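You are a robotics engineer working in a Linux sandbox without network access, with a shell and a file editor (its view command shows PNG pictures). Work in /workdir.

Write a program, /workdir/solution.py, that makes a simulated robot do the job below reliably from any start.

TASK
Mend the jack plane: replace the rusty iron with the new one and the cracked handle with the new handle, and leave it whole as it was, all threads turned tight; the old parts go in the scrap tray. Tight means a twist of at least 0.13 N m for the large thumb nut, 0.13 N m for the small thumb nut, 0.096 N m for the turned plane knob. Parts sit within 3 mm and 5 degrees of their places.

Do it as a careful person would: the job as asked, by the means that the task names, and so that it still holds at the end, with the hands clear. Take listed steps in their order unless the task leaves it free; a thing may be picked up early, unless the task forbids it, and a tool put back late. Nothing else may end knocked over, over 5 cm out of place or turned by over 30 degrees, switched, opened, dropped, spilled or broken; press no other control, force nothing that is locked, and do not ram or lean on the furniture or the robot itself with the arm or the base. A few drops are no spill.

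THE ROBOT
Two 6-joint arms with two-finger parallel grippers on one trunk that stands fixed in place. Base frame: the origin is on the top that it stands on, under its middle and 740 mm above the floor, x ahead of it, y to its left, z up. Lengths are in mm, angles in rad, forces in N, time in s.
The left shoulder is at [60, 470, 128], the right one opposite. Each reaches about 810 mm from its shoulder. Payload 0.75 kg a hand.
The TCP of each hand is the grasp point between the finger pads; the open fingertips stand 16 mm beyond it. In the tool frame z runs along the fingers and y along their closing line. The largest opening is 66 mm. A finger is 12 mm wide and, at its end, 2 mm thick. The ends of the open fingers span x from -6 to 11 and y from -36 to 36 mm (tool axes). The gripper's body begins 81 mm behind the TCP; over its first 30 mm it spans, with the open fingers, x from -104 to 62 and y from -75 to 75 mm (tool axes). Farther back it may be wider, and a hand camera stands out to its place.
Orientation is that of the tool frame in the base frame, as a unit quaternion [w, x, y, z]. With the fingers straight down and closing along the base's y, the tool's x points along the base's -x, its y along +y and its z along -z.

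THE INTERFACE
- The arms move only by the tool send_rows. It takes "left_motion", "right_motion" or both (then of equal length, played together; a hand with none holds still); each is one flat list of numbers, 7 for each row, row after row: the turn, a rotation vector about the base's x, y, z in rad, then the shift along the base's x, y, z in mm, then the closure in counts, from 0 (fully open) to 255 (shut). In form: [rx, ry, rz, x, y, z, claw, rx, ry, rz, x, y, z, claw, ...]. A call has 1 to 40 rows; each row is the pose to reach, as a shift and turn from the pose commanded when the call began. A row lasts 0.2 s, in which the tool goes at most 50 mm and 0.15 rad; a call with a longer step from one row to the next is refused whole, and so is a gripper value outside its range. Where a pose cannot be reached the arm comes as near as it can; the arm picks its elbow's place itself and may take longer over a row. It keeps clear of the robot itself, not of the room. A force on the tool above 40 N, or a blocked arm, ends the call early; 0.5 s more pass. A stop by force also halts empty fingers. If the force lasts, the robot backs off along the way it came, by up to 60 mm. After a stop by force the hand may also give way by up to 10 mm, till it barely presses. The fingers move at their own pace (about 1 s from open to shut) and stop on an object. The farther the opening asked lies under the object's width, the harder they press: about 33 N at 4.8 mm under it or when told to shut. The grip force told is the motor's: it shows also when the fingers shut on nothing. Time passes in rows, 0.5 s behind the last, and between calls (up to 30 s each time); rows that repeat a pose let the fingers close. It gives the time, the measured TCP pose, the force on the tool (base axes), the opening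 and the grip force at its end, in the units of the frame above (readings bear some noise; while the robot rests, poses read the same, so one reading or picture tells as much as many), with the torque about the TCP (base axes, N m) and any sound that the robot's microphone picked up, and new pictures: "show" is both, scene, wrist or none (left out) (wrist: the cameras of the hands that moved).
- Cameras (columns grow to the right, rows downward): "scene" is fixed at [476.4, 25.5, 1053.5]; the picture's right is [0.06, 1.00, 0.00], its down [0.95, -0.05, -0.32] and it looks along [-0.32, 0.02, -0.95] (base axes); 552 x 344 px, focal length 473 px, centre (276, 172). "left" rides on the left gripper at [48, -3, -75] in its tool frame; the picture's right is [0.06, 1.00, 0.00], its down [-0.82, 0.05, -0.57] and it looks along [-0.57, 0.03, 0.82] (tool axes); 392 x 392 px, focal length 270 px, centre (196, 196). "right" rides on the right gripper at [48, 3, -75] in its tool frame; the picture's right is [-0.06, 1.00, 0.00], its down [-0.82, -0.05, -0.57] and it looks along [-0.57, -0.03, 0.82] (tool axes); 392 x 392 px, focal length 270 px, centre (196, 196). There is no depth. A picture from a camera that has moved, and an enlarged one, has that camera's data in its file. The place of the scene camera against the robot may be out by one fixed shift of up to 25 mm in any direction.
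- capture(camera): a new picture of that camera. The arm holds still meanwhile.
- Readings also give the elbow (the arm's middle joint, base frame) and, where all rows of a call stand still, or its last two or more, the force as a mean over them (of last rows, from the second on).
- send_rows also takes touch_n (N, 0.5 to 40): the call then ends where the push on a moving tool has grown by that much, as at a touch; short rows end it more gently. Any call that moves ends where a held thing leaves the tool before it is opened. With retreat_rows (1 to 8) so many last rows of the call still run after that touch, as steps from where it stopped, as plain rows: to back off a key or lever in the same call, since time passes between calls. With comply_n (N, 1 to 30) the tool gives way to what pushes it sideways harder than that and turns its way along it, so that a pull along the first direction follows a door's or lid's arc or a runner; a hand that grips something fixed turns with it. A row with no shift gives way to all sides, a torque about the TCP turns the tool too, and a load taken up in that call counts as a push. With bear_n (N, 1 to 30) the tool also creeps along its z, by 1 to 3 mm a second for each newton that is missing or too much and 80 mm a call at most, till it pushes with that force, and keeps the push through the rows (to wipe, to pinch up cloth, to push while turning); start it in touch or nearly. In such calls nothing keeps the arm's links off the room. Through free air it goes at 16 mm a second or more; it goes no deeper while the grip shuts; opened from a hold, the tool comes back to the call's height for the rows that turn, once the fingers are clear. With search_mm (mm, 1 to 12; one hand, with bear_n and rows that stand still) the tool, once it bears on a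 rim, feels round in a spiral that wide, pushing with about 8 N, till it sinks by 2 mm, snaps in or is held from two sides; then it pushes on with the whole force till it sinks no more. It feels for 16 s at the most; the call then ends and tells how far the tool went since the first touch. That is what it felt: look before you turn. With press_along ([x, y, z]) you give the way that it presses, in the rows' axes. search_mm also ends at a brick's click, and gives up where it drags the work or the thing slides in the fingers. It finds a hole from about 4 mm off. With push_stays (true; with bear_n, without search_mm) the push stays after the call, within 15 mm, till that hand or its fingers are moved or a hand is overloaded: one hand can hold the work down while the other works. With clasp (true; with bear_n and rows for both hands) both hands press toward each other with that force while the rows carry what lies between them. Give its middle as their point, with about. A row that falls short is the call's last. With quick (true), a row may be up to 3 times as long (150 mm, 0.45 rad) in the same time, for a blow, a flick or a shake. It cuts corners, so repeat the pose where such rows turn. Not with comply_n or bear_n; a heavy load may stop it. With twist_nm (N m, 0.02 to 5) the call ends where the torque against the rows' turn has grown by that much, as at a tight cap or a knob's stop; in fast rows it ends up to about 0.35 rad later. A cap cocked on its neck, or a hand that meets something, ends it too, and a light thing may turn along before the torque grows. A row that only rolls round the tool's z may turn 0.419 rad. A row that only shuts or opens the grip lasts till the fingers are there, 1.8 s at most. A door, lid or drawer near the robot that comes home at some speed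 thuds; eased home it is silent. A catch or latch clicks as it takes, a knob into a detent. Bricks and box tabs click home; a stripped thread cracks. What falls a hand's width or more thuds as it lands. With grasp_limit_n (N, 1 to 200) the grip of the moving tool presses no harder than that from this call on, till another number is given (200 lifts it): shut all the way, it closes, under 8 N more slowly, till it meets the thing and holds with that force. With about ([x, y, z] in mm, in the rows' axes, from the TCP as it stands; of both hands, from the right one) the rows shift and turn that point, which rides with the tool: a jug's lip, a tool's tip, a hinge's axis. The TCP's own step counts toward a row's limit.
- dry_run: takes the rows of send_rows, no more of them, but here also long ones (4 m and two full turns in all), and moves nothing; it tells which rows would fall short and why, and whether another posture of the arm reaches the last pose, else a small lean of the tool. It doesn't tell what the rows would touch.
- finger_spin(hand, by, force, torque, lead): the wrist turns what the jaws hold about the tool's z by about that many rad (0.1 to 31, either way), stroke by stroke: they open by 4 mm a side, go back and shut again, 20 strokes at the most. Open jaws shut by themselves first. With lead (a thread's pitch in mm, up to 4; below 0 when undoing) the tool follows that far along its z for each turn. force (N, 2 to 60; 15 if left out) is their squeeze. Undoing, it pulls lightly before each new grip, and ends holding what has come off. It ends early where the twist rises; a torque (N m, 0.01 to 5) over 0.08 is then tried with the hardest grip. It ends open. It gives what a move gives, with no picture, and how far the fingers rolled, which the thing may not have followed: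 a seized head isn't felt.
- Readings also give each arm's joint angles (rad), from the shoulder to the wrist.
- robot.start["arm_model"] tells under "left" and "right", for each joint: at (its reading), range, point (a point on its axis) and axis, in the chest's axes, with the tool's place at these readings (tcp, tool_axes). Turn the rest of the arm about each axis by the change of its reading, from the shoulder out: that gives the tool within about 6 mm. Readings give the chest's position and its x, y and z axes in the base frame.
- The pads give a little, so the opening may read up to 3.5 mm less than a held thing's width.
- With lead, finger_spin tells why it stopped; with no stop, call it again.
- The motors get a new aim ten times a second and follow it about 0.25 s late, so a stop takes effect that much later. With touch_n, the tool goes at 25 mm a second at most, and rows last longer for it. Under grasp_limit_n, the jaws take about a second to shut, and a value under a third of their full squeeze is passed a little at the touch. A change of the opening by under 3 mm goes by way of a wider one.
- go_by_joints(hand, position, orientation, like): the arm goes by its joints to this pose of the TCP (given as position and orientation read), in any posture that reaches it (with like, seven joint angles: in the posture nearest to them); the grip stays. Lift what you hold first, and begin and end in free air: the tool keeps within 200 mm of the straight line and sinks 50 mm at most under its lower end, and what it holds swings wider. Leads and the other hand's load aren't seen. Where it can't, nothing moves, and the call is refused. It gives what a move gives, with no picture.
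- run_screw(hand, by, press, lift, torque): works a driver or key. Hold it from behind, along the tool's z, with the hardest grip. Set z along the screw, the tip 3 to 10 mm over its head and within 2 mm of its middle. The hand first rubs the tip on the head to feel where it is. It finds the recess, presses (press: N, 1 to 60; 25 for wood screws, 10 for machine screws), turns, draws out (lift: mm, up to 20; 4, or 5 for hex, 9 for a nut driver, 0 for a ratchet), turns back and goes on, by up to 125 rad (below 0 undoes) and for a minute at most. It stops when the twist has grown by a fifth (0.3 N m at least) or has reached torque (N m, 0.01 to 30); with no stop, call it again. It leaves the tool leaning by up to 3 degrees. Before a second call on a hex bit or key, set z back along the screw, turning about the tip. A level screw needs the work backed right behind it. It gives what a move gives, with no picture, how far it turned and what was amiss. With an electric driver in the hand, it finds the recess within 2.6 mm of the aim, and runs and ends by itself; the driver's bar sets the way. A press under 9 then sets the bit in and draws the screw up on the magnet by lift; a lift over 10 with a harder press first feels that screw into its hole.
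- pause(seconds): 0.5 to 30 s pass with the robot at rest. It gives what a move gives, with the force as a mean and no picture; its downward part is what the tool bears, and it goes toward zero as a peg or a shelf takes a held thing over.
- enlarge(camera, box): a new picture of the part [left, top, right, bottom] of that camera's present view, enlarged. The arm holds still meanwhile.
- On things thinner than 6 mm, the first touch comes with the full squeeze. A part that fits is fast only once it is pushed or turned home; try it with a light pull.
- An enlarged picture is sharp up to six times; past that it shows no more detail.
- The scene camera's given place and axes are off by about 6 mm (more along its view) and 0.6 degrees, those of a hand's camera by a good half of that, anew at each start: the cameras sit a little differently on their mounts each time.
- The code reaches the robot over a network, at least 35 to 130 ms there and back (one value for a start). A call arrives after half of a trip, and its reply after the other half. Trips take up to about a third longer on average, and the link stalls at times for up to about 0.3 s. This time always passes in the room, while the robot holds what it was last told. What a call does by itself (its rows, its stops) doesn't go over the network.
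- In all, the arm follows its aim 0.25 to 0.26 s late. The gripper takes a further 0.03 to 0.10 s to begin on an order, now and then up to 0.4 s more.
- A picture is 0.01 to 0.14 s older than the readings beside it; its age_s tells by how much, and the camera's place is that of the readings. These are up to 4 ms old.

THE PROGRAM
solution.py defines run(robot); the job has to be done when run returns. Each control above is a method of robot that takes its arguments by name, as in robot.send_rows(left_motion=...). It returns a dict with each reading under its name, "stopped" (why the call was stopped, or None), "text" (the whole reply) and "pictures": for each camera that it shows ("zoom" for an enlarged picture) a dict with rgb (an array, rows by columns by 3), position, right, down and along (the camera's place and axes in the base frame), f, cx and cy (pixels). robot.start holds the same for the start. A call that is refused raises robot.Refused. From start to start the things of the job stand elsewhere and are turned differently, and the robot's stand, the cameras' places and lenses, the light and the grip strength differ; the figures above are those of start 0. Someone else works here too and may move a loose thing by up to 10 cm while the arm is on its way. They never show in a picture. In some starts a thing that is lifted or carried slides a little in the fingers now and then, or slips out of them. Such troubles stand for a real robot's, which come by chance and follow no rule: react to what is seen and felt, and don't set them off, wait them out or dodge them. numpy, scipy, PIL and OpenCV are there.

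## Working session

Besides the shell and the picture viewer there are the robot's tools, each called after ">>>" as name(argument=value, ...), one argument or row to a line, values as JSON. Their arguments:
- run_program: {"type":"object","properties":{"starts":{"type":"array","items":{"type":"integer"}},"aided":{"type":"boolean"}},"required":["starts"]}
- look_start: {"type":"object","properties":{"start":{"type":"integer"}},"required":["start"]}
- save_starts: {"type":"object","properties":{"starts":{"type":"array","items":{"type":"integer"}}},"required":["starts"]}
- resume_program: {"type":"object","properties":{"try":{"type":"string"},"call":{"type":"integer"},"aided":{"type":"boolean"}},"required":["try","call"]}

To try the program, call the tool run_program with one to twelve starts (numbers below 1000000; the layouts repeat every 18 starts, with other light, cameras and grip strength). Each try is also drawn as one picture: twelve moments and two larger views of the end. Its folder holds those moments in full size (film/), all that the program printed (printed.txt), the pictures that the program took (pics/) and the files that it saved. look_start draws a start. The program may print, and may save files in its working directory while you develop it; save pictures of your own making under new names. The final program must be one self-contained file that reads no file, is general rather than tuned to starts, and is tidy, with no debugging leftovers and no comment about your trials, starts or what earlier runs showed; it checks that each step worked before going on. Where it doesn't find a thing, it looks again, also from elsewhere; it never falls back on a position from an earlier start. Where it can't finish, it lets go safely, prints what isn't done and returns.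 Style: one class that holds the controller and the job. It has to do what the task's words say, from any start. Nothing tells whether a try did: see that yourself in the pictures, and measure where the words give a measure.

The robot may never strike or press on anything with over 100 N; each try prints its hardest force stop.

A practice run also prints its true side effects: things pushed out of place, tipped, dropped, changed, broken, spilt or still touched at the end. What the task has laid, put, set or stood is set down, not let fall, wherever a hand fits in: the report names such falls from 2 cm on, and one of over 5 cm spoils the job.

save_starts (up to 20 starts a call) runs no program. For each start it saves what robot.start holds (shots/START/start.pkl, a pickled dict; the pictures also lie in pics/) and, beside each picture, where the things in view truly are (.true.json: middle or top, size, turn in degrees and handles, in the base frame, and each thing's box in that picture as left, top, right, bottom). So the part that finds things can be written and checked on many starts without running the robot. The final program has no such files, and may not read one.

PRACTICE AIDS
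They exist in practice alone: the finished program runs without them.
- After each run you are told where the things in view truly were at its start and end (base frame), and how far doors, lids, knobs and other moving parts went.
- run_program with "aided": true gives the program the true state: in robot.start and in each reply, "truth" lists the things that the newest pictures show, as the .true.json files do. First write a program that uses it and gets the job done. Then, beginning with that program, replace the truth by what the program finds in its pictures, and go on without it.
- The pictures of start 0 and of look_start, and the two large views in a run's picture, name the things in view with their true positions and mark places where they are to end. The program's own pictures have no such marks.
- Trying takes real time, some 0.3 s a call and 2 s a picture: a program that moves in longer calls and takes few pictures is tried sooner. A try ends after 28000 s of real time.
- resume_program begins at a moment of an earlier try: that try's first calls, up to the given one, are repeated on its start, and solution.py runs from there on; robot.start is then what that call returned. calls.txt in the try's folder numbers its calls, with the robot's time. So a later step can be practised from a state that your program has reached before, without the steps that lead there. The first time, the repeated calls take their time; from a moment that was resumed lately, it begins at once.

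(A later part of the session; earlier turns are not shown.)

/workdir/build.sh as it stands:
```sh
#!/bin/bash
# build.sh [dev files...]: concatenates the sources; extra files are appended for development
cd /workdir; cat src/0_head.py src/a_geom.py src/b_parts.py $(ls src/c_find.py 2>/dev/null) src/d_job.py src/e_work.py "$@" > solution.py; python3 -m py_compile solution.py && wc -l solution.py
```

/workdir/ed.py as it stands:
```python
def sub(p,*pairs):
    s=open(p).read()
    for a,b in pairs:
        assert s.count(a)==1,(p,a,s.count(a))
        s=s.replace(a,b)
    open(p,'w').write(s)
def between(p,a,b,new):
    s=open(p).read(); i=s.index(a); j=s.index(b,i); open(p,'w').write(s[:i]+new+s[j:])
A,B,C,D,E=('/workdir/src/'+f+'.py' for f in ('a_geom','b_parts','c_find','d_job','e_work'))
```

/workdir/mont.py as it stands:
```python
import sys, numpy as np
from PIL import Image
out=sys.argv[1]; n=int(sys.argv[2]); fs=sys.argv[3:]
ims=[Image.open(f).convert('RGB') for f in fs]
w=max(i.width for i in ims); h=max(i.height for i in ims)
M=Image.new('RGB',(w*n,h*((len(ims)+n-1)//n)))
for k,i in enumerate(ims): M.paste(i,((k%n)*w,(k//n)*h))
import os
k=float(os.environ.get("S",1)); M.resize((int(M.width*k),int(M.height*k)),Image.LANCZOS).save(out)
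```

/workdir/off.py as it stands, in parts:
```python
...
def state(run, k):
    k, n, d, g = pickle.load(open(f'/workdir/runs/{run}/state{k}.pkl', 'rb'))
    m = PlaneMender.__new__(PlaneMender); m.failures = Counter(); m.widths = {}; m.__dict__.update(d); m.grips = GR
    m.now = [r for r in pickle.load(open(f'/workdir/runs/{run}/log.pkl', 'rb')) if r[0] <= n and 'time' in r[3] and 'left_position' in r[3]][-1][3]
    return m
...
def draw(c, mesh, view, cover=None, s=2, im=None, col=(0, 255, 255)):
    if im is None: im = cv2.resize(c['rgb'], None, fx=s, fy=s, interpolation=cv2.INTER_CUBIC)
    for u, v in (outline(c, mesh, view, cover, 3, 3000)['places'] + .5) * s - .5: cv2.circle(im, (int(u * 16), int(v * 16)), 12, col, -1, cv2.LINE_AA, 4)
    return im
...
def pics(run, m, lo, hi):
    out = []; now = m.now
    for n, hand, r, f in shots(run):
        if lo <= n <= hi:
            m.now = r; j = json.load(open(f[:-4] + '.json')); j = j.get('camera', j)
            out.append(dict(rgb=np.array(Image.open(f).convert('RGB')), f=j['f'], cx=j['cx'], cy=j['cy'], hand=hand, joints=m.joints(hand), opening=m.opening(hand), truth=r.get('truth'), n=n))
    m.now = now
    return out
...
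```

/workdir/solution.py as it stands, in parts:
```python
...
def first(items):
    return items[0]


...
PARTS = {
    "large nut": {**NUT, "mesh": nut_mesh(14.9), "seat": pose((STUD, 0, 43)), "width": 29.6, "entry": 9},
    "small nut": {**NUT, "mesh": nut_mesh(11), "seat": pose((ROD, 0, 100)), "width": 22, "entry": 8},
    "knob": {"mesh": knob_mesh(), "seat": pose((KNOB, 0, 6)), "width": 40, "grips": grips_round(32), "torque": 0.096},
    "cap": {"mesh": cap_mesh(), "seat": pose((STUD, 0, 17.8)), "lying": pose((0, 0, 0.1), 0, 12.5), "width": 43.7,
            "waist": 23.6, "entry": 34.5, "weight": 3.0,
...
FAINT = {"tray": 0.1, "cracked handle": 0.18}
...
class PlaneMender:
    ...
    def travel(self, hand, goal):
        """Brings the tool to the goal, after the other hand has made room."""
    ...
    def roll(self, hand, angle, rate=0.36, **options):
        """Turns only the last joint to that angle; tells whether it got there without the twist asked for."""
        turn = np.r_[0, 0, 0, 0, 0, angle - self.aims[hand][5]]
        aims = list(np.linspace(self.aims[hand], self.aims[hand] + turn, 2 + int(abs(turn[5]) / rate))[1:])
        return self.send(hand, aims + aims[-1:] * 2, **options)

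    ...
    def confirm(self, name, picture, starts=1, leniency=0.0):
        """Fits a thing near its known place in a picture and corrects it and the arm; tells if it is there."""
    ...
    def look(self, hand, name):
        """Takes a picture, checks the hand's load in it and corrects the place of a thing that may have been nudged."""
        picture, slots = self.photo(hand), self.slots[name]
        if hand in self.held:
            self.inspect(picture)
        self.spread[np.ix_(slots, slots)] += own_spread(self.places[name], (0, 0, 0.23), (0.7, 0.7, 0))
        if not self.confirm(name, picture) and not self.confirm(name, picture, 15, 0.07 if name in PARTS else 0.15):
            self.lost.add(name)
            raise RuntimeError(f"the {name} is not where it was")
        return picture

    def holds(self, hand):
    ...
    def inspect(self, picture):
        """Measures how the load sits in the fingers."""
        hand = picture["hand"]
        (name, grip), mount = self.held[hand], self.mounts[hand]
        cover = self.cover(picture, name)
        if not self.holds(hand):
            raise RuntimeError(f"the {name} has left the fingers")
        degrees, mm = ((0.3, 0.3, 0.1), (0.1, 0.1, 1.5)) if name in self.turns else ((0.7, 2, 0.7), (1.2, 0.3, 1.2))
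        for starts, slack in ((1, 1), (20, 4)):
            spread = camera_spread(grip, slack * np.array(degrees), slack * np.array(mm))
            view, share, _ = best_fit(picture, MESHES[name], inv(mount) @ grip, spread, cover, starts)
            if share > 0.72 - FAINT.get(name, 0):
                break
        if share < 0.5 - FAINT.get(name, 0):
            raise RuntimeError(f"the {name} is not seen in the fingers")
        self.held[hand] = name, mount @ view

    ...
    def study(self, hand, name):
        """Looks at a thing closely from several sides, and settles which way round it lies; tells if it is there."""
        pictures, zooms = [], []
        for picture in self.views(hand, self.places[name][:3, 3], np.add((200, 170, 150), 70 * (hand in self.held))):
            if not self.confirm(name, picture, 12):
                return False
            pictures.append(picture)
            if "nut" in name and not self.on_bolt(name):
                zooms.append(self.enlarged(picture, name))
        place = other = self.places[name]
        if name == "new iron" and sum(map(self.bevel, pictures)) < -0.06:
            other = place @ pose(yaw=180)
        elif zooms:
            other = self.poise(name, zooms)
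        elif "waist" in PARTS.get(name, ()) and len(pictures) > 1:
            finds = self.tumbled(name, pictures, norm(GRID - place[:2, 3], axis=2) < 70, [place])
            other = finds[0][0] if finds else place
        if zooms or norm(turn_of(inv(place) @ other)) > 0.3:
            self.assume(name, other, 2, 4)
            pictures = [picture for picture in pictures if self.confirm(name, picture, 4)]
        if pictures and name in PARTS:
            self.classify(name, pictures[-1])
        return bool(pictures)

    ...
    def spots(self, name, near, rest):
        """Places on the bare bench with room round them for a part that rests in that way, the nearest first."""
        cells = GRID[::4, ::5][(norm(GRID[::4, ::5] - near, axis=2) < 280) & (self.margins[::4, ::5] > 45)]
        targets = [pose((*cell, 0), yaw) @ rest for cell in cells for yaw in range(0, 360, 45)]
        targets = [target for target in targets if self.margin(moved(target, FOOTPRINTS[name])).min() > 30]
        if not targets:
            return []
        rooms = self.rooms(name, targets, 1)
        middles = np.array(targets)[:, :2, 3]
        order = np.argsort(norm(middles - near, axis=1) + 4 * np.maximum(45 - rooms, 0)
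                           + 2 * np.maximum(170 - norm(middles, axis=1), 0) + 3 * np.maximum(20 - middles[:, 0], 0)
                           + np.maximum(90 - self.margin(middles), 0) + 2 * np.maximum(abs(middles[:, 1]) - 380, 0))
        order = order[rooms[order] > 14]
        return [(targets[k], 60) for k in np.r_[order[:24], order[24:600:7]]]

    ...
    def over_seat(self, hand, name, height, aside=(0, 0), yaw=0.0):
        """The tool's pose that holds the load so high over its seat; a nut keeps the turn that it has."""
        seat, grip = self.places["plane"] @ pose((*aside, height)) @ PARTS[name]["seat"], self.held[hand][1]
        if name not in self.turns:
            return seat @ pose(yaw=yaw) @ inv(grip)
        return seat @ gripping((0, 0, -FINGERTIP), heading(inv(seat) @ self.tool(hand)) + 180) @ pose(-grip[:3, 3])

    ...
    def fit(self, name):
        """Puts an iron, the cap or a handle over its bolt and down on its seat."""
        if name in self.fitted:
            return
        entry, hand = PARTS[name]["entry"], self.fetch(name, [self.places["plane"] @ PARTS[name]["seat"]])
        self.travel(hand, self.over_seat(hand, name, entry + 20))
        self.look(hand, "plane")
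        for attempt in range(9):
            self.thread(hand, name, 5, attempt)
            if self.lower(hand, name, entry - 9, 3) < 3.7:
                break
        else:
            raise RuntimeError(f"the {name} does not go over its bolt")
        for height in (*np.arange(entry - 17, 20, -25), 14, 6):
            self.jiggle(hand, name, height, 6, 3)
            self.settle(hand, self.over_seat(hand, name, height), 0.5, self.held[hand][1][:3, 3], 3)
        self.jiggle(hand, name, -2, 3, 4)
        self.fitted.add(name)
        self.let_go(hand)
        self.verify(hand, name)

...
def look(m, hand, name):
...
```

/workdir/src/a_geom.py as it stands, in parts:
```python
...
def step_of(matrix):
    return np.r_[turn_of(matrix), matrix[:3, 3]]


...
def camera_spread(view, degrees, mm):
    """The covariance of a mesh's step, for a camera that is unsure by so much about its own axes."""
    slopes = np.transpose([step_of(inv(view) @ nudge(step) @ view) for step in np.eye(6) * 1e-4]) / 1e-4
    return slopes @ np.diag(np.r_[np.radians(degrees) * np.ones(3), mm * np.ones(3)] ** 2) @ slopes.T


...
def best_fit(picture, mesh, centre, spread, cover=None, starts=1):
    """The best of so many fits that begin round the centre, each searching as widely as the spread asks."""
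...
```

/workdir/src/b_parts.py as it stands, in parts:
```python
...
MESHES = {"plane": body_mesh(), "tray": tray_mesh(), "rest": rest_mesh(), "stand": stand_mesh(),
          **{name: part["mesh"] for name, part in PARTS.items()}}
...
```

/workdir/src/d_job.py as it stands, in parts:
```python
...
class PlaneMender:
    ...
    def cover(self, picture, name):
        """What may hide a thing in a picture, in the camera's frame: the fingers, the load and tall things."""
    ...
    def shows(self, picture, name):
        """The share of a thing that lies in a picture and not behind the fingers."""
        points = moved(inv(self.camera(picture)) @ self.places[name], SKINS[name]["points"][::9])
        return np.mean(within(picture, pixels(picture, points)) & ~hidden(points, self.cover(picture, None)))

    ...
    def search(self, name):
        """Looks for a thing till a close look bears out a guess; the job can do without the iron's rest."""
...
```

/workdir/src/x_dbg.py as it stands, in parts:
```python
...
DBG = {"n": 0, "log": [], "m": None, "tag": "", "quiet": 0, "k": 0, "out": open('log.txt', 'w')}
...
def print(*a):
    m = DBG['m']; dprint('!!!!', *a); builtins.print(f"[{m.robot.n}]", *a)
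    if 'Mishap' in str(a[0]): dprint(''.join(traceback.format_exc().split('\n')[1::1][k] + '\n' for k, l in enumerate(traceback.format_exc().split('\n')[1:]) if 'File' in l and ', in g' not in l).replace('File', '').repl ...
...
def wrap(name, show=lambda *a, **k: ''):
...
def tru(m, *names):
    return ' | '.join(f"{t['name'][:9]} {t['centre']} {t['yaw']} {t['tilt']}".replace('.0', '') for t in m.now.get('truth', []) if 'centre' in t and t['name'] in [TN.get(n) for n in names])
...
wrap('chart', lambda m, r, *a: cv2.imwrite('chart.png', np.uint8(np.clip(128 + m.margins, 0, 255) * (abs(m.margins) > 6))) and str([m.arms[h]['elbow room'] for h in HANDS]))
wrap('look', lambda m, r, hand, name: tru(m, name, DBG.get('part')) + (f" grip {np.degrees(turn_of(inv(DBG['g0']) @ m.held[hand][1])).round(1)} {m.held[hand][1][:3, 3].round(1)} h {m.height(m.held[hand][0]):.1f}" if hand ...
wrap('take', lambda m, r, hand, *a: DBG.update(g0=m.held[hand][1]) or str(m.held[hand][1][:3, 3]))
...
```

View /workdir/m.jpg

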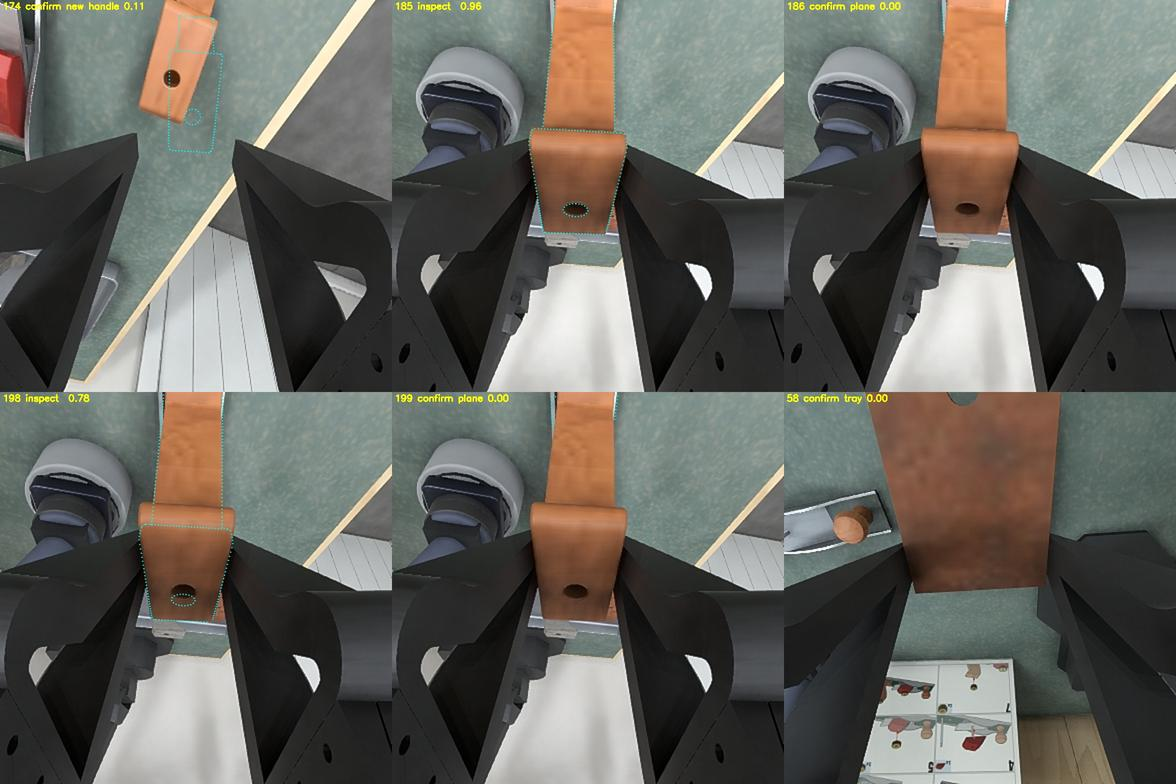

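```bash
cd /workdir && grep -c "confirm plane share 0.00" runs/0[345]*/log.txt | grep -v ":0"; python3 - <<'E'
import glob,re,collections,numpy as np
att=collections.Counter(); ins=collections.defaultdict(list); pl=[]
for f in sorted(glob.glob('runs/0[345]*/log.txt')):
    part=None; n=collections.Counter()
    for l in open(f):
        if l.startswith('===='): part=' '.join(l.split()[2:5]).replace(' call','')
        if ' thread ' in l and part: n[part]+=1
        m=re.search(r'inspect  share (\S+)',l)
        if m and part: ins[part].append(float(m[1]))
    for p,k in n.items(): att[p,min(k,10)]+=1
print(sorted(att.items()))
for p,v in ins.items(): print(p,len(v),np.percentile(v,[0,1,3,10,25,50,90]))
E
sed -n '/^def top_grips/,$p' src/b_parts.py | head -5; sed -n '135,299p' src/b_parts.py
```

```text
runs/051_start246/log.txt:3
runs/051_start248/log.txt:8
runs/051_start251/log.txt:3
[(('fit cap', 1), 92), (('fit cap', 2), 1), (('fit new handle', 1), 87), (('fit new handle', 2), 3), (('fit new iron', 1), 84), (('fit new iron', 2), 7), (('fit new iron', 3), 3), (('screw_on large nut', 1), 98), (('screw_on large nut', 2), 3), (('screw_on large nut', 4), 1), (('screw_on large nut', 5), 1), (('screw_on small nut', 1), 76), (('screw_on small nut', 2), 9), (('screw_on small nut', 3), 3), (('screw_on small nut', 4), 8), (('screw_on small nut', 10), 1)]
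set_aside large nut 283 [0.02   0.03   0.2792 0.654  0.735  0.81   0.9   ]
set_aside cap 199 [0.67   0.7198 0.7488 0.798  0.82   0.88   0.94  ]
scrap rusty iron 206 [0.38   0.7905 0.82   0.85   0.92   0.99   1.    ]
fit new iron 835 [0.19 0.7  0.73 0.81 0.84 0.87 0.96]
fit cap 675 [0.32 0.75 0.78 0.8  0.83 0.89 0.94]
screw_on large nut 611 [0.39 0.65 0.7  0.73 0.77 0.82 0.89]
set_aside small nut 236 [0.53   0.6035 0.6405 0.69   0.77   0.82   0.89  ]
scrap cracked handle 321 [0.52 0.73 0.76 0.83 0.87 0.91 0.97]
fit new handle 952 [0.25 0.78 0.8  0.85 0.88 0.9  0.98]
screw_on small nut 585 [0.22   0.5328 0.7352 0.77   0.8    0.84   0.92  ]
stand_up new handle 38 [0.71   0.7174 0.7333 0.77   0.8025 0.89   0.93  ]
drop large nut 21 [0.65  0.666 0.698 0.74  0.78  0.8   0.87 ]
again large nut 40 [0.27   0.2973 0.3519 0.536  0.745  0.795  0.891 ]
drop small nut 6 [0.78  0.783 0.789 0.81  0.84  0.845 0.875]
again small nut 5 [0.64   0.6476 0.6628 0.716  0.83   0.83   0.95  ]
unload None 16 [0.    0.003 0.009 0.025 0.03  0.31  0.34 ]
MESHES = {"plane": body_mesh(), "tray": tray_mesh(), "rest": rest_mesh(), "stand": stand_mesh(),
          **{name: part["mesh"] for name, part in PARTS.items()}}
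SKINS = {name: skin(stand_mesh(22), 12.0) if name == "stand" else skin(mesh, 4.0) for name, mesh in MESHES.items()}
FOOTPRINTS = {name: SKINS[name]["points"][::len(SKINS[name]["points"]) // 60] for name in PARTS}


def resting(name):
    """The ways in which a thing may rest on the bench, the usual one first."""
    if name not in PARTS:
        return [pose()]
    if "iron" in name:
        return [PARTS[name]["lying"]]
    turns = [pose(pitch=90), pose(pitch=-90)] if "nut" in name else [pose(roll=90), pose(roll=-90)]
    turns = [pose(pitch=88)] * (name == "cap") + turns + [pose(pitch=97.3), pose(pitch=-102)] * ("handle" in name)
    turns += [pose(roll=180)] * ("handle" not in name)
    return [PARTS[name]["lying"], *(pose((0, 0, -moved(turn, MESHES[name]["a"])[:, 2].min())) @ turn for turn in turns)]


def posture(name, place):
    """The way of resting that is nearest to that place, and by how many degrees it is off."""
    rest = min(resting(name), key=lambda rest: tilt(place @ inv(rest)))
    return rest, tilt(place @ inv(rest))


def levelled(name, place, floor=0.0):
    """The nearest place at which a thing rests flat on a floor at that height."""
    rest = posture(name, place)[0]
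    return pose((*place[:2, 3], floor), heading(place @ inv(rest))) @ rest


def usual(name, place):
    """Of the places at which a part looks the same, the one with a nut's y level or with an iron's face up."""
    if "nut" in name:
        return place @ pose(yaw=np.degrees(np.arctan2(place[2, 1], place[2, 0])))
    return place @ pose(roll=180 * ("iron" in name and tilt(place) > 90))


def squared(name, grip):
    """The same grip, with a nut counted as turned so that the fingers close along its y."""
    return pose(yaw=np.degrees(np.arctan2(grip[0, 1], grip[1, 1])) * ("nut" in name)) @ grip


def span(name, grip):
    """A part's width between the fingers."""
    if "nut" in name and grip[2, 2] > 0.9 and moved(grip, (0, 0, FINGERTIP))[2] < 5.2:
        return COLLAR
    return PARTS[name]["waist" if "waist" in PARTS[name] and abs(grip[1, 1]) < 0.5 else "width"]


def landing(name, target, grip):
    """The tool's pose for setting a part down at the target, raised where the fingertips would touch first."""
    tips = moved(target @ grip, [(x, y, FINGERTIP) for x in (-2, 8) for y in (-30, 30)])[:, 2].min()
    floor = min(moved(target, MESHES[name]["a"])[:, 2].min(), 4)
    return pose((0, 0, max(floor + 2 - tips, 0))) @ target @ grip


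# --------------------------------------------------------------------------- the arms
STIFFNESS = 1000 * np.array([43, 265, 227, 10, 37, 10.4])
HAND_BOXES = (((-28, -76, -118), (28, 76, -81)), ((-104, -27, -160), (0, 27, -93)), ((0, -16, -105), (63, 16, -69)),
              ((-45, -45, -250), (45, 45, -100)))
HAND_CORNERS = np.array([corner for box in HAND_BOXES for corner in product(*zip(*box))] + [(0, 0, FINGERTIP)])


def arm_of(model, chest):
    """The six turning joints of an arm in the base frame, with the first and the last counted alike on both arms."""
    used = [k for k, axis in enumerate(model["axis"]) if norm(axis) > 0.5]
    axes = unit(np.array(model["axis"])[used])
    tool = pose(np.add(model["tcp"], chest))
    tool[:3, :3] = Rotation.from_matrix(np.transpose(model["tool_axes"])).as_matrix()
    signs = np.sign([-axes[0, 2], 1, 1, 1, 1, -axes[5] @ tool[:3, 2]])
    axes *= signs[:, None]
    return {"used": used, "signs": signs, "at": signs * np.array(model["at"])[used], "tool": tool, "axes": axes,
            "range": np.sort(signs[:, None] * np.array(model["range"])[used]), "elbow room": 25,
            "points": np.array(model["point"])[used] + chest, "cross": np.cross(np.eye(3), axes[:, None])}


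def forward(arm, joints):
    """The tool's pose, and how it turns and shifts with each joint."""
    angles = (joints - arm["at"])[:, None, None]
    turns = np.eye(3) + np.sin(angles) * arm["cross"] + (1 - np.cos(angles)) * (arm["cross"] @ arm["cross"])
    links = np.tile(np.eye(4), (6, 1, 1))
    links[:, :3, :3], links[:, :3, 3] = turns, arm["points"] - np.einsum("kij,kj->ki", turns, arm["points"])
    frames = np.array(list(accumulate(links, np.matmul)))
    tool = frames[-1] @ arm["tool"]
    axes = np.einsum("kij,kj->ki", frames[:, :3, :3], arm["axes"])
    points = np.einsum("kij,kj->ki", frames[:, :3, :3], arm["points"]) + frames[:, :3, 3]
    return tool, np.c_[axes, np.cross(axes, tool[:3, 3] - points)].T


def bent(arm, joints, errors):
    """The tool's true pose, given the errors: joint offsets, sag, the tool's seat and the shoulder's place."""
    slopes = forward(arm, joints)[1]
    tool = forward(arm, joints + errors[:6] + errors[6:12] * slopes[5] / 400)[0] @ nudge(errors[12:18])
    tool[:3, 3] += errors[18:]
    return tool, slopes


def gap(start, end):
    """The turn and the shift, in base axes, that lead from one pose to another."""
    return np.r_[turn_of(end[:3, :3] @ start[:3, :3].T), end[:3, 3] - start[:3, 3]]


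def leeway(arm, joints, give=0):
    """How far a posture keeps from the joints' limits, a straight wrist and the wall, in tenths of a rad or in cm.

    The last two may be neared by as much as give."""
    slopes = forward(arm, joints)[1]
    elbow_out = np.cross(slopes[3:, 1] - slopes[3:, 2], slopes[:3, 1])[1] * np.sign(arm["points"][1, 1])
    return min(*10 * (joints - arm["range"][:, 0]), *10 * (arm["range"][:, 1] - joints),
               10 * (joints[4] - 0.27) + give, (arm["elbow room"] - elbow_out) / 10 + give)


def backward(arm, goal, errors, near=None, give=0):
    """The joint angles that bring the tool to the goal, or None; the last joint may stop a little short."""
    out = goal[:3, 3] - 200 * goal[:3, 2] - arm["points"][1]
    if not 150 < norm(out) < 596:
        return None
    if near is None:
        joints = np.array([-np.arctan2(out[1], out[0]), 0.2, 1.5, 0, 1.4, 0])
        joints[5] = -np.radians(heading(inv(forward(arm, joints)[0]) @ goal))
    else:
        joints = np.array(near)
    for _ in range(25):
        tool, slopes = bent(arm, joints, errors)
        step = np.linalg.solve(slopes, gap(tool, goal))
        joints += step / max(1, abs(step).max() / 0.6)
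        if abs(step).max() < 1e-4:
            angle = (joints[5] + np.pi) % (2 * np.pi) - np.pi
            joints[5] = np.clip(angle, *(arm["range"][5] + (0.03, -0.03)))
            return joints if leeway(arm, joints, give) > 0.2 and abs(angle - joints[5]) < 0.08 else None
    return None


def friction(arm, joints):
    """How far the aim must lead each joint to move it down (first row) or up (second row)."""
    reach = abs(forward(arm, joints)[1][5, 1])
    return np.array([[-3.5, -5 - 0.078 * reach, -11.5, -1.5, -2.2, -3], [3, -5, 0, 1.5, 2.2, 3]]) / 1000


def quietest_step(slopes, miss):
    """The step of some of the joints that leaves the least miss, given that each moved joint scatters."""
    steps = [np.linalg.lstsq(slopes * chosen, miss, rcond=None)[0] * chosen
             for chosen in np.array(list(product((0, 1), repeat=6)))[1:]]
    scatter = (0.0016 * norm(slopes, axis=0)) ** 2
    return min(steps, key=lambda step: norm(slopes @ step - miss) ** 2 + scatter @ (step != 0))


def hand_gaps(points, opening):
    """The least distance of points, given in the tool's frame, from the fingers and from the rest of the hand."""
    x, y, z = points[:, 0], abs(points[:, 1]), points[:, 2]
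    back = FINGERTIP - z
    fingers = np.max([-back, -81 - z, opening / 2 - y, 0.92 * (y - opening / 2 - 2.5 - 0.42 * back),
                      x - 9 - 0.19 * back, 0.94 * (-x - 3 - 0.34 * back)], axis=0)
    return fingers.min(initial=99), min(box_gap(points, low, high) for low, high in HAND_BOXES)


def passes(name, grip):
    """Whether the open fingers get to that grip without touching the part on their way."""
    return all(min(hand_gaps(moved(inv(grip @ pose((0, 0, -back))), SKINS[name]["points"]),
                             span(name, grip) + GAPE)) > 2.5 - 2 * ("nut" in name) for back in (0, 15, 30, 50))


def box_gap(points, low, high):
    beyond = np.maximum(np.subtract(low, points), np.subtract(points, high))
    return (norm(np.maximum(beyond, 0), axis=1) + np.minimum(beyond.max(axis=1), 0)).min(initial=99)
```

```bash
cd /workdir && sed -n '762,790p' runs/051_start248/log.txt | grep -v '"", line' | cut -c1-170; S=0.5 python3 mont.py m.jpg 4 runs/051_start248/o{194,195,196,197}.jpg; ls runs/051_start248/*.pkl | tr '\n' ' '
```

```text
   fit o190 confirm plane share 0.88 step [0.4 0.3 0.1] [ 0.2 -0.5  1. ]
[650-651 t1482] travel left at [130.  80. 216.] miss [ 0.1  0.1 -0.1] [-0.7 -0.6 -0.2] F [0.1, 3.0, -2.1] w 66.0
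   fit o191 confirm plane share 0.88 step [ 0.1  0.1 -0.1] [-1.   0.2 -0.1]
[652-653 t1487] travel left at [ 84.  73. 186.] miss [ 0.   0.2 -0. ] [0.  0.5 0.6] F [-0.7, -3.9, 1.1] w 66.0
   fit o192 confirm plane share 0.90 step [-0.2  0.  -0. ] [0.2 0.1 0.1]
[654-655 t1496] travel left at [143.  36. 166.] miss [-0.1  0.  -0.3] [-0.1 -0.3  0.1] F [0.0, 0.3, 0.3] w 66.0
   fit o193 confirm plane share 0.82 step [-0. -0.  0.] [-0.5 -0.1 -0.3]
[649-656 t1496] study left plane True [104.7  36.1   0. ] y98.3 t0.0 fitted False TRUE jack plan [109, 39, 54] 99 0
[656-656 t1496] plan new handle left tool tilt 20 -> [ 90.6 132.8   6. ] y98.3 t0.0
[657-658 t1502] travel left at [201. 105. 148.] miss [0.4 0.2 0.1] [-1.1  0.3 -2. ] F [0.7, -2.4, 1.2] w 37.1
   fit o194 confirm new handle share 0.97 step [-0.  -0.1 -0.1] [ 1.  -0.1 -0.4]
[658-659 t1503] look left new handle new handl [205, 83, 47] 90 0
[659-660 t1506] glide left at [201.  93. 115.] miss [ 0.1  0.1 -0.1] [ 0.3 -0.3 -0.8] F [-0.1, 0.2, 0.3] w 37.1
[660-660 t1506] settle left at [201.  93. 115.] miss [ 0.1  0.1 -0.1] [ 0.3 -0.3 -0.8] F [-0.1, 0.2, 0.3] w 37.1
   fit o195 confirm new handle share 0.98 step [ 0.  -0.1  0. ] [ 0.6 -0.  -0. ]
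[660-661 t1506] look left new handle new handl [205, 83, 47] 90 0
[661-662 t1509] glide left at [201.  81.  82.] miss [ 0.1 -0.1 -0.1] [ 1.  -0.4 -0.1] F [-0.9, 1.4, -0.5] w 37.1
   fit o196 confirm new handle share 0.94 step [ 0.  -0.2  0.1] [ 0.5 -0.1  0. ]
[662-663 t1509] look left new handle new handl [205, 83, 47] 90 0
[663-665 t1512] settle left at [201.  81.  82.] miss [ 0.3  0.  -0. ] [ 0.6 -0.2 -0.6] F [0.4, -0.3, -0.9] w 37.1
[665-666 t1513] close left new handle w 23.7 G 31.0
[666-666 t1513] take left new handle [25.96 -0.01 78.56]
[666-667 t1516] glide left at [200.  81.  99.] miss [0.1 0.3 0. ] [-0.6 -0.4 -0.6] F [0.2, 1.4, -2.9] w 23.7
[667-668 t1518] glide left at [200.  81. 111.] miss [0.5 0.2 0.3] [ 0.2  0.4 -1.4] F [0.2, 0.3, -0.5] w 23.7
[668-669 t1520] glide left at [200.  81. 123.] miss [0.4 0.  0.2] [ 0.4 -0.1 -1.2] F [-0.1, -0.5, -1.2] w 23.7
   fit o197 inspect  share 0.82 step [-0.2 -0.6 -0.1] [-1.5  0.1 -1.3]
[670-671 t1524] travel left at [ 90. 138. 212.] miss [0.6 0.3 0.1] [-0.2  0.1 -2.6] F [0.0, -1.9, 0.7] w 23.7
   fit o198 inspect  share 0.78 step [ 0.  -2.5  0.1] [ 3.5  0.1 -1.2]
   fit o199 confirm plane share 0.00 step [-0.  0. -0.] [ 0.  0. -0.]
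runs/051_start248/log.pkl runs/051_start248/state0.pkl runs/051_start248/state1.pkl runs/051_start248/state10.pkl runs/051_start248/state10r578.pkl runs/051_start248/state11.pkl runs/051_start248/state11r607.pkl runs/051_start248/state11r634.pkl runs/051_start248/state11r672.pkl runs/051_start248/state11r686.pkl runs/051_start248/state11r722.pkl runs/051_start248/state11r736.pkl runs/051_start248/state12.pkl runs/051_start248/state13.pkl runs/051_start248/state14.pkl runs/051_start248/state15.pkl runs/051_start248/state16.pkl runs/051_start248/state2.pkl runs/051_start248/state3.pkl runs/051_start248/state4.pkl runs/051_start248/state5.pkl runs/051_start248/state5r207.pkl runs/051_start248/state6.pkl runs/051_start248/state6r291.pkl runs/051_start248/state7.pkl runs/051_start248/state8.pkl runs/051_start248/state9.pkl 
```

View /workdir/m.jpg

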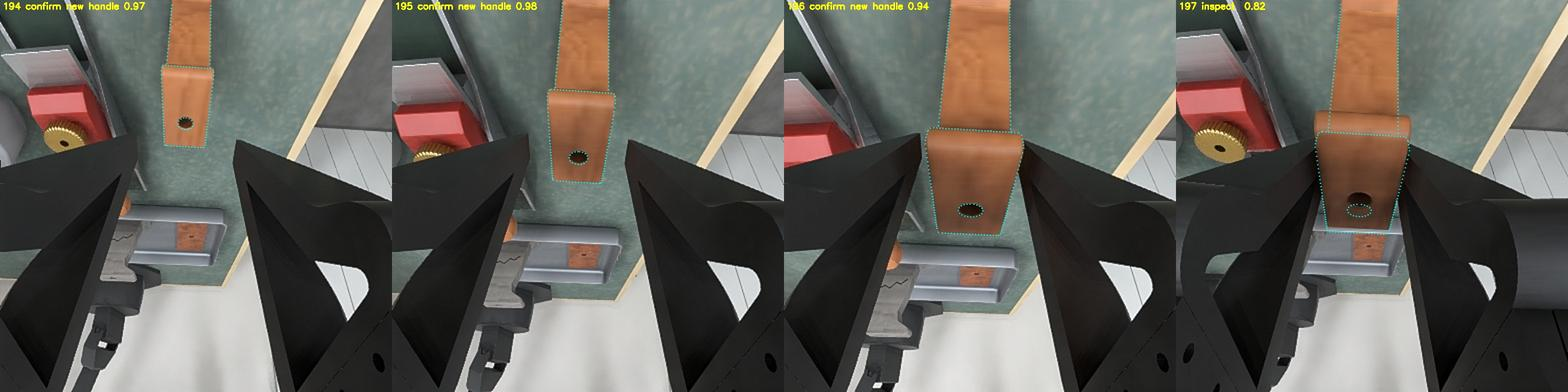

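```bash
cd /workdir && cat > t_i.py <<'E'
from off import *
run='051_start248'; m=state(run,'11r672'); ims=[]
for p in pics(run,m,670,672):
    hand=p['hand']; (name,grip),mount=m.held[hand],m.mounts[hand]; cover=m.cover(p,name)
    degrees,mm=(0.7, 2, 0.7), (1.2, 0.3, 1.2)
    for starts,slack in ((1,1),(20,4),(40,4)):
        t=time.time()
        spread = camera_spread(grip, slack * np.array(degrees), slack * np.array(mm))
        view, share, _ = best_fit(p, MESHES[name], inv(mount) @ grip, spread, cover, starts)
        d=step_of(inv(grip)@mount@view); print(p['n'],starts,round(share,2),np.degrees(d[:3]),d[3:],round(time.time()-t,2))
        if starts==20: ims.append(draw(p,MESHES[name],view,cover,1))
    print('shows',m.shows(p,'plane'))
cv2.imwrite('m.jpg',np.hstack(ims)[...,::-1])
E
python3 t_i.py; sed -n '76,134p' src/b_parts.py
```

```text
670 1 0.83 [-0.16  0.61  0.03] [-1.28 -0.24 -0.22] 0.01
670 20 0.96 [-0.18  6.57  0.03] [-5.34 -0.26  1.01] 0.11
670 40 0.96 [-0.18  6.57  0.03] [-5.34 -0.26  1.01] 0.21
shows 0.474835886214442
672 1 0.78 [ 0.06 -0.11 -0.08] [ 0.15  0.1  -0.01] 0.01
672 20 0.92 [-0.13  6.25 -0.01] [-4.93 -0.18  0.93] 0.11
672 40 0.92 [-0.13  6.25 -0.01] [-4.93 -0.18  0.93] 0.22
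shows 0.0
                                                                          (near, outer))]
                          for z, near, far, inner, outer in sections], DARK, 179) for side in (1, -1)])


def gripping(shift, yaw=0.0, lean=0.0):
    """The tool's pose with its fingertips at a point: straight down, then leant about the closing line."""
    return pose(shift, yaw, lean) @ np.diag([-1.0, 1, -1, 1]) @ pose((0, 0, -FINGERTIP))


def grips_across(shift, leans):
    """Grips that close along the part's y, with the camera on either side, and what speaks against each."""
    return [(gripping(shift, yaw, lean if yaw == 0 else -lean) @ pose((-PAD_MIDDLE, 0, 0)), cost)
            for lean, cost in leans for yaw in (0, 180)]


def grips_by_waist():
    """Grips that close across a handle's waist, from all sides: with them a handle that lies is stood up."""
    return [(pose((1.5, 0, 45), 0, -13.7) @ gripping((0, 0, slide), yaw, side * lean) @ pose((-PAD_MIDDLE, 0, 4)), 3.0)
            for yaw, side, lean, slide in product((90, -90), (1, -1), (30, 45, 60, 75, 90, 135), (0, 7, -10))]


def grips_round(height, leans=(0,), cost=0.0, step=20):
    """Grips on a round thing's axis from all sides; where they lean, the pads' middle is on it and the tips past it."""
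    return [(gripping((0, 0, height), yaw, lean)
             @ pose((-PAD_MIDDLE * (lean % 180 != 0), 0, 6 * np.sin(np.radians(lean)) ** 2)), cost)
            for lean in leans for yaw in range(0, 360, step)]


IRON_SEAT = pose((STUD - 0.4, 0, 15.5), 0, -RAMP)
SLANTS = ((45, 4), (-45, 4), (135, 4), (-135, 4))
NUT = {"lying": pose(), "weight": 0.4, "torque": 0.13,
       "grips": grips_round(2.5) + grips_round(7, (0, 20, -20), 3.5, 30) + grips_round(11, (180, 160, -160), 4, 30)
       + grips_round(8, (45, -45, 135, -135), 4, 30) + grips_round(8, (90, -90), 4, 180)
       + grips_round(3.5, (180, 165, -165), 6, 30)}
DISC, ON_REST = pose((0, 0, 8.85)), pose((0, -30, 14))
IRON = {"seat": IRON_SEAT, "lying": pose((0, 0, 2)), "width": 47.4, "entry": 39.5, "weight": 1.74,
        "grips": grips_across((47.5, 0, -6), ((0, 0), (-12, 0.3))) + grips_across((47.5, 0, -1.2), ((0, 2),))
        + grips_across((0, 0, -6), ((0, 3), (15, 3.2), (-15, 3.2)))
        + [grip for x, lean in product((0, -20, 20, -45, -54, 54), (0, 25, -25))
           for grip in grips_across((x, 0, -1.2), ((lean, 4 + abs(x) / 40 + abs(lean) / 20),))]}
HANDLE = {"seat": pose((ROD, 0, 6)), "lying": pose(), "width": 23.8, "waist": 40.3, "entry": 102, "weight": 0.7,
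          "grips": grips_across((0, 0, 66), ((0, 0), (20, 0.6), (-20, 0.6))) + grips_by_waist()
          + [grip for z, lean in product((25, 45, 70), (35, 50, 65, 90, 120))
             for grip in grips_across((0, 0, z), ((lean, 4), (-lean, 4)))]}
PARTS = {
    "large nut": {**NUT, "mesh": nut_mesh(14.9), "seat": pose((STUD, 0, 43)), "width": 29.6, "entry": 9},
    "small nut": {**NUT, "mesh": nut_mesh(11), "seat": pose((ROD, 0, 100)), "width": 22, "entry": 8},
    "knob": {"mesh": knob_mesh(), "seat": pose((KNOB, 0, 6)), "width": 40, "grips": grips_round(32), "torque": 0.096},
    "cap": {"mesh": cap_mesh(), "seat": pose((STUD, 0, 17.8)), "lying": pose((0, 0, 0.1), 0, 12.5), "width": 43.7,
            "waist": 23.6, "entry": 34.5, "weight": 3.0,
            "grips": grips_across((-2, 0, 11), ((0, 0), (20, 3), (-20, 3), (160, 4), (-160, 4), *SLANTS))
            + [grip for x, z in ((-2, 16), (-20, 8), (15, 13)) for grip in grips_across((x, 0, z), ((0, 3.5), *SLANTS))]
            + [(pose((5, 0, 12.5), 0, -6, roll) @ gripping((0, 0, 6), yaw, lean) @ pose((-PAD_MIDDLE, 0, 0)), 4)
               for roll, yaw, lean in product((90, -90), (0, 180), (0, 35, -35, 50, -50))]},
    "rusty iron": {**IRON, "mesh": iron_mesh(RUST)},
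    "new iron": {**IRON, "mesh": iron_mesh(STEEL)},
    "cracked handle": {**HANDLE, "mesh": handle_mesh(ASH)},
    "new handle": {**HANDLE, "mesh": handle_mesh(WOOD)},
}
```

```bash
cd /workdir && python3 - <<'E'
from ed import *
sub(D, ('''        for starts, slack in ((1, 1), (20, 4)):
            spread = camera_spread(grip, slack * np.array(degrees), slack * np.array(mm))
            view, share, _ = best_fit(picture, MESHES[name], inv(mount) @ grip, spread, cover, starts)
            if share > 0.72 - FAINT.get(name, 0):
                break
''', '''        spread = camera_spread(grip, degrees, np.array(mm))
        view, share, _ = best_fit(picture, MESHES[name], inv(mount) @ grip, spread, cover)
        slid, slid_share, _ = best_fit(picture, MESHES[name], inv(mount) @ grip, 16 * spread, cover, 20)
        if share <= 0.72 - FAINT.get(name, 0) or name not in self.turns and slid_share > share + 0.08:
            view, share = slid, slid_share
'''),
 ('''        """Measures how the load sits in the fingers."""''', '''        """Measures how the load sits in the fingers, where it may have slid."""'''),
 ('''        if not self.confirm(name, picture) and not self.confirm(name, picture, 15, 0.07 if name in PARTS else 0.15):
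            self.lost.add(name)
            raise RuntimeError(f"the {name} is not where it was")
        return picture
''', '''        if not (self.confirm(name, picture) or self.masked(picture, name)
                or self.confirm(name, picture, 15, 0.07 if name in PARTS else 0.15)):
            self.lost.add(name)
            raise RuntimeError(f"the {name} is not where it was")
        return picture

    def masked(self, picture, name):
        """Whether the hand's load leaves too little of a thing in view to tell anything about it."""
        return picture["hand"] in self.held and self.shows(picture, name) < 0.04

    def peek(self, hand, name):
        """Looks at a thing from free air, and once more with the wrist turned if the load is in the way."""
        angle = self.aims[hand][5]
        if self.masked(self.look(hand, name), name):
            self.roll(hand, angle - np.copysign(0.3, angle))
            self.look(hand, name)
            self.roll(hand, angle)
'''),
 ('''            if not self.confirm(name, picture, 12):
                return False
            pictures.append(picture)
''', '''            if self.masked(picture, name):
                continue
            if not self.confirm(name, picture, 12):
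                return False
            pictures.append(picture)
'''))
sub(E, ('''        self.travel(hand, self.over_seat(hand, name, entry + 20))
        self.look(hand, "plane")
''', '''        self.travel(hand, self.over_seat(hand, name, entry + 20))
        self.peek(hand, "plane")
'''),
 ('''        """Places on the bare bench with room round them for a part that rests in that way, the nearest first."""
''', '''        """Places on the bare bench with room round them for a part that rests in that way, the nearest first.

        More room is wanted while a thing is lost, since it may stand anywhere near its last place."""
'''),
 ('''4 * np.maximum(45 - rooms, 0)''', '''4 * np.maximum((130 if self.lost else 45) - rooms, 0)'''))
s=open('src/x_dbg.py').read()
s=s.replace("""wrap('look', lambda m, r, hand, name: tru(m, name, DBG.get('part')) + (f" grip""","""wrap('look', lambda m, r, hand, name: tru(m, name, DBG.get('part')) + (f" shows {m.shows(r, name):.3f} grip""")
open('src/x_dbg.py','w').write(s)
E
./build.sh; awk 'length>120' solution.py; ./build.sh src/x_dbg.py src/x_bolt.py
```

```text
2101 solution.py
2222 solution.py
```

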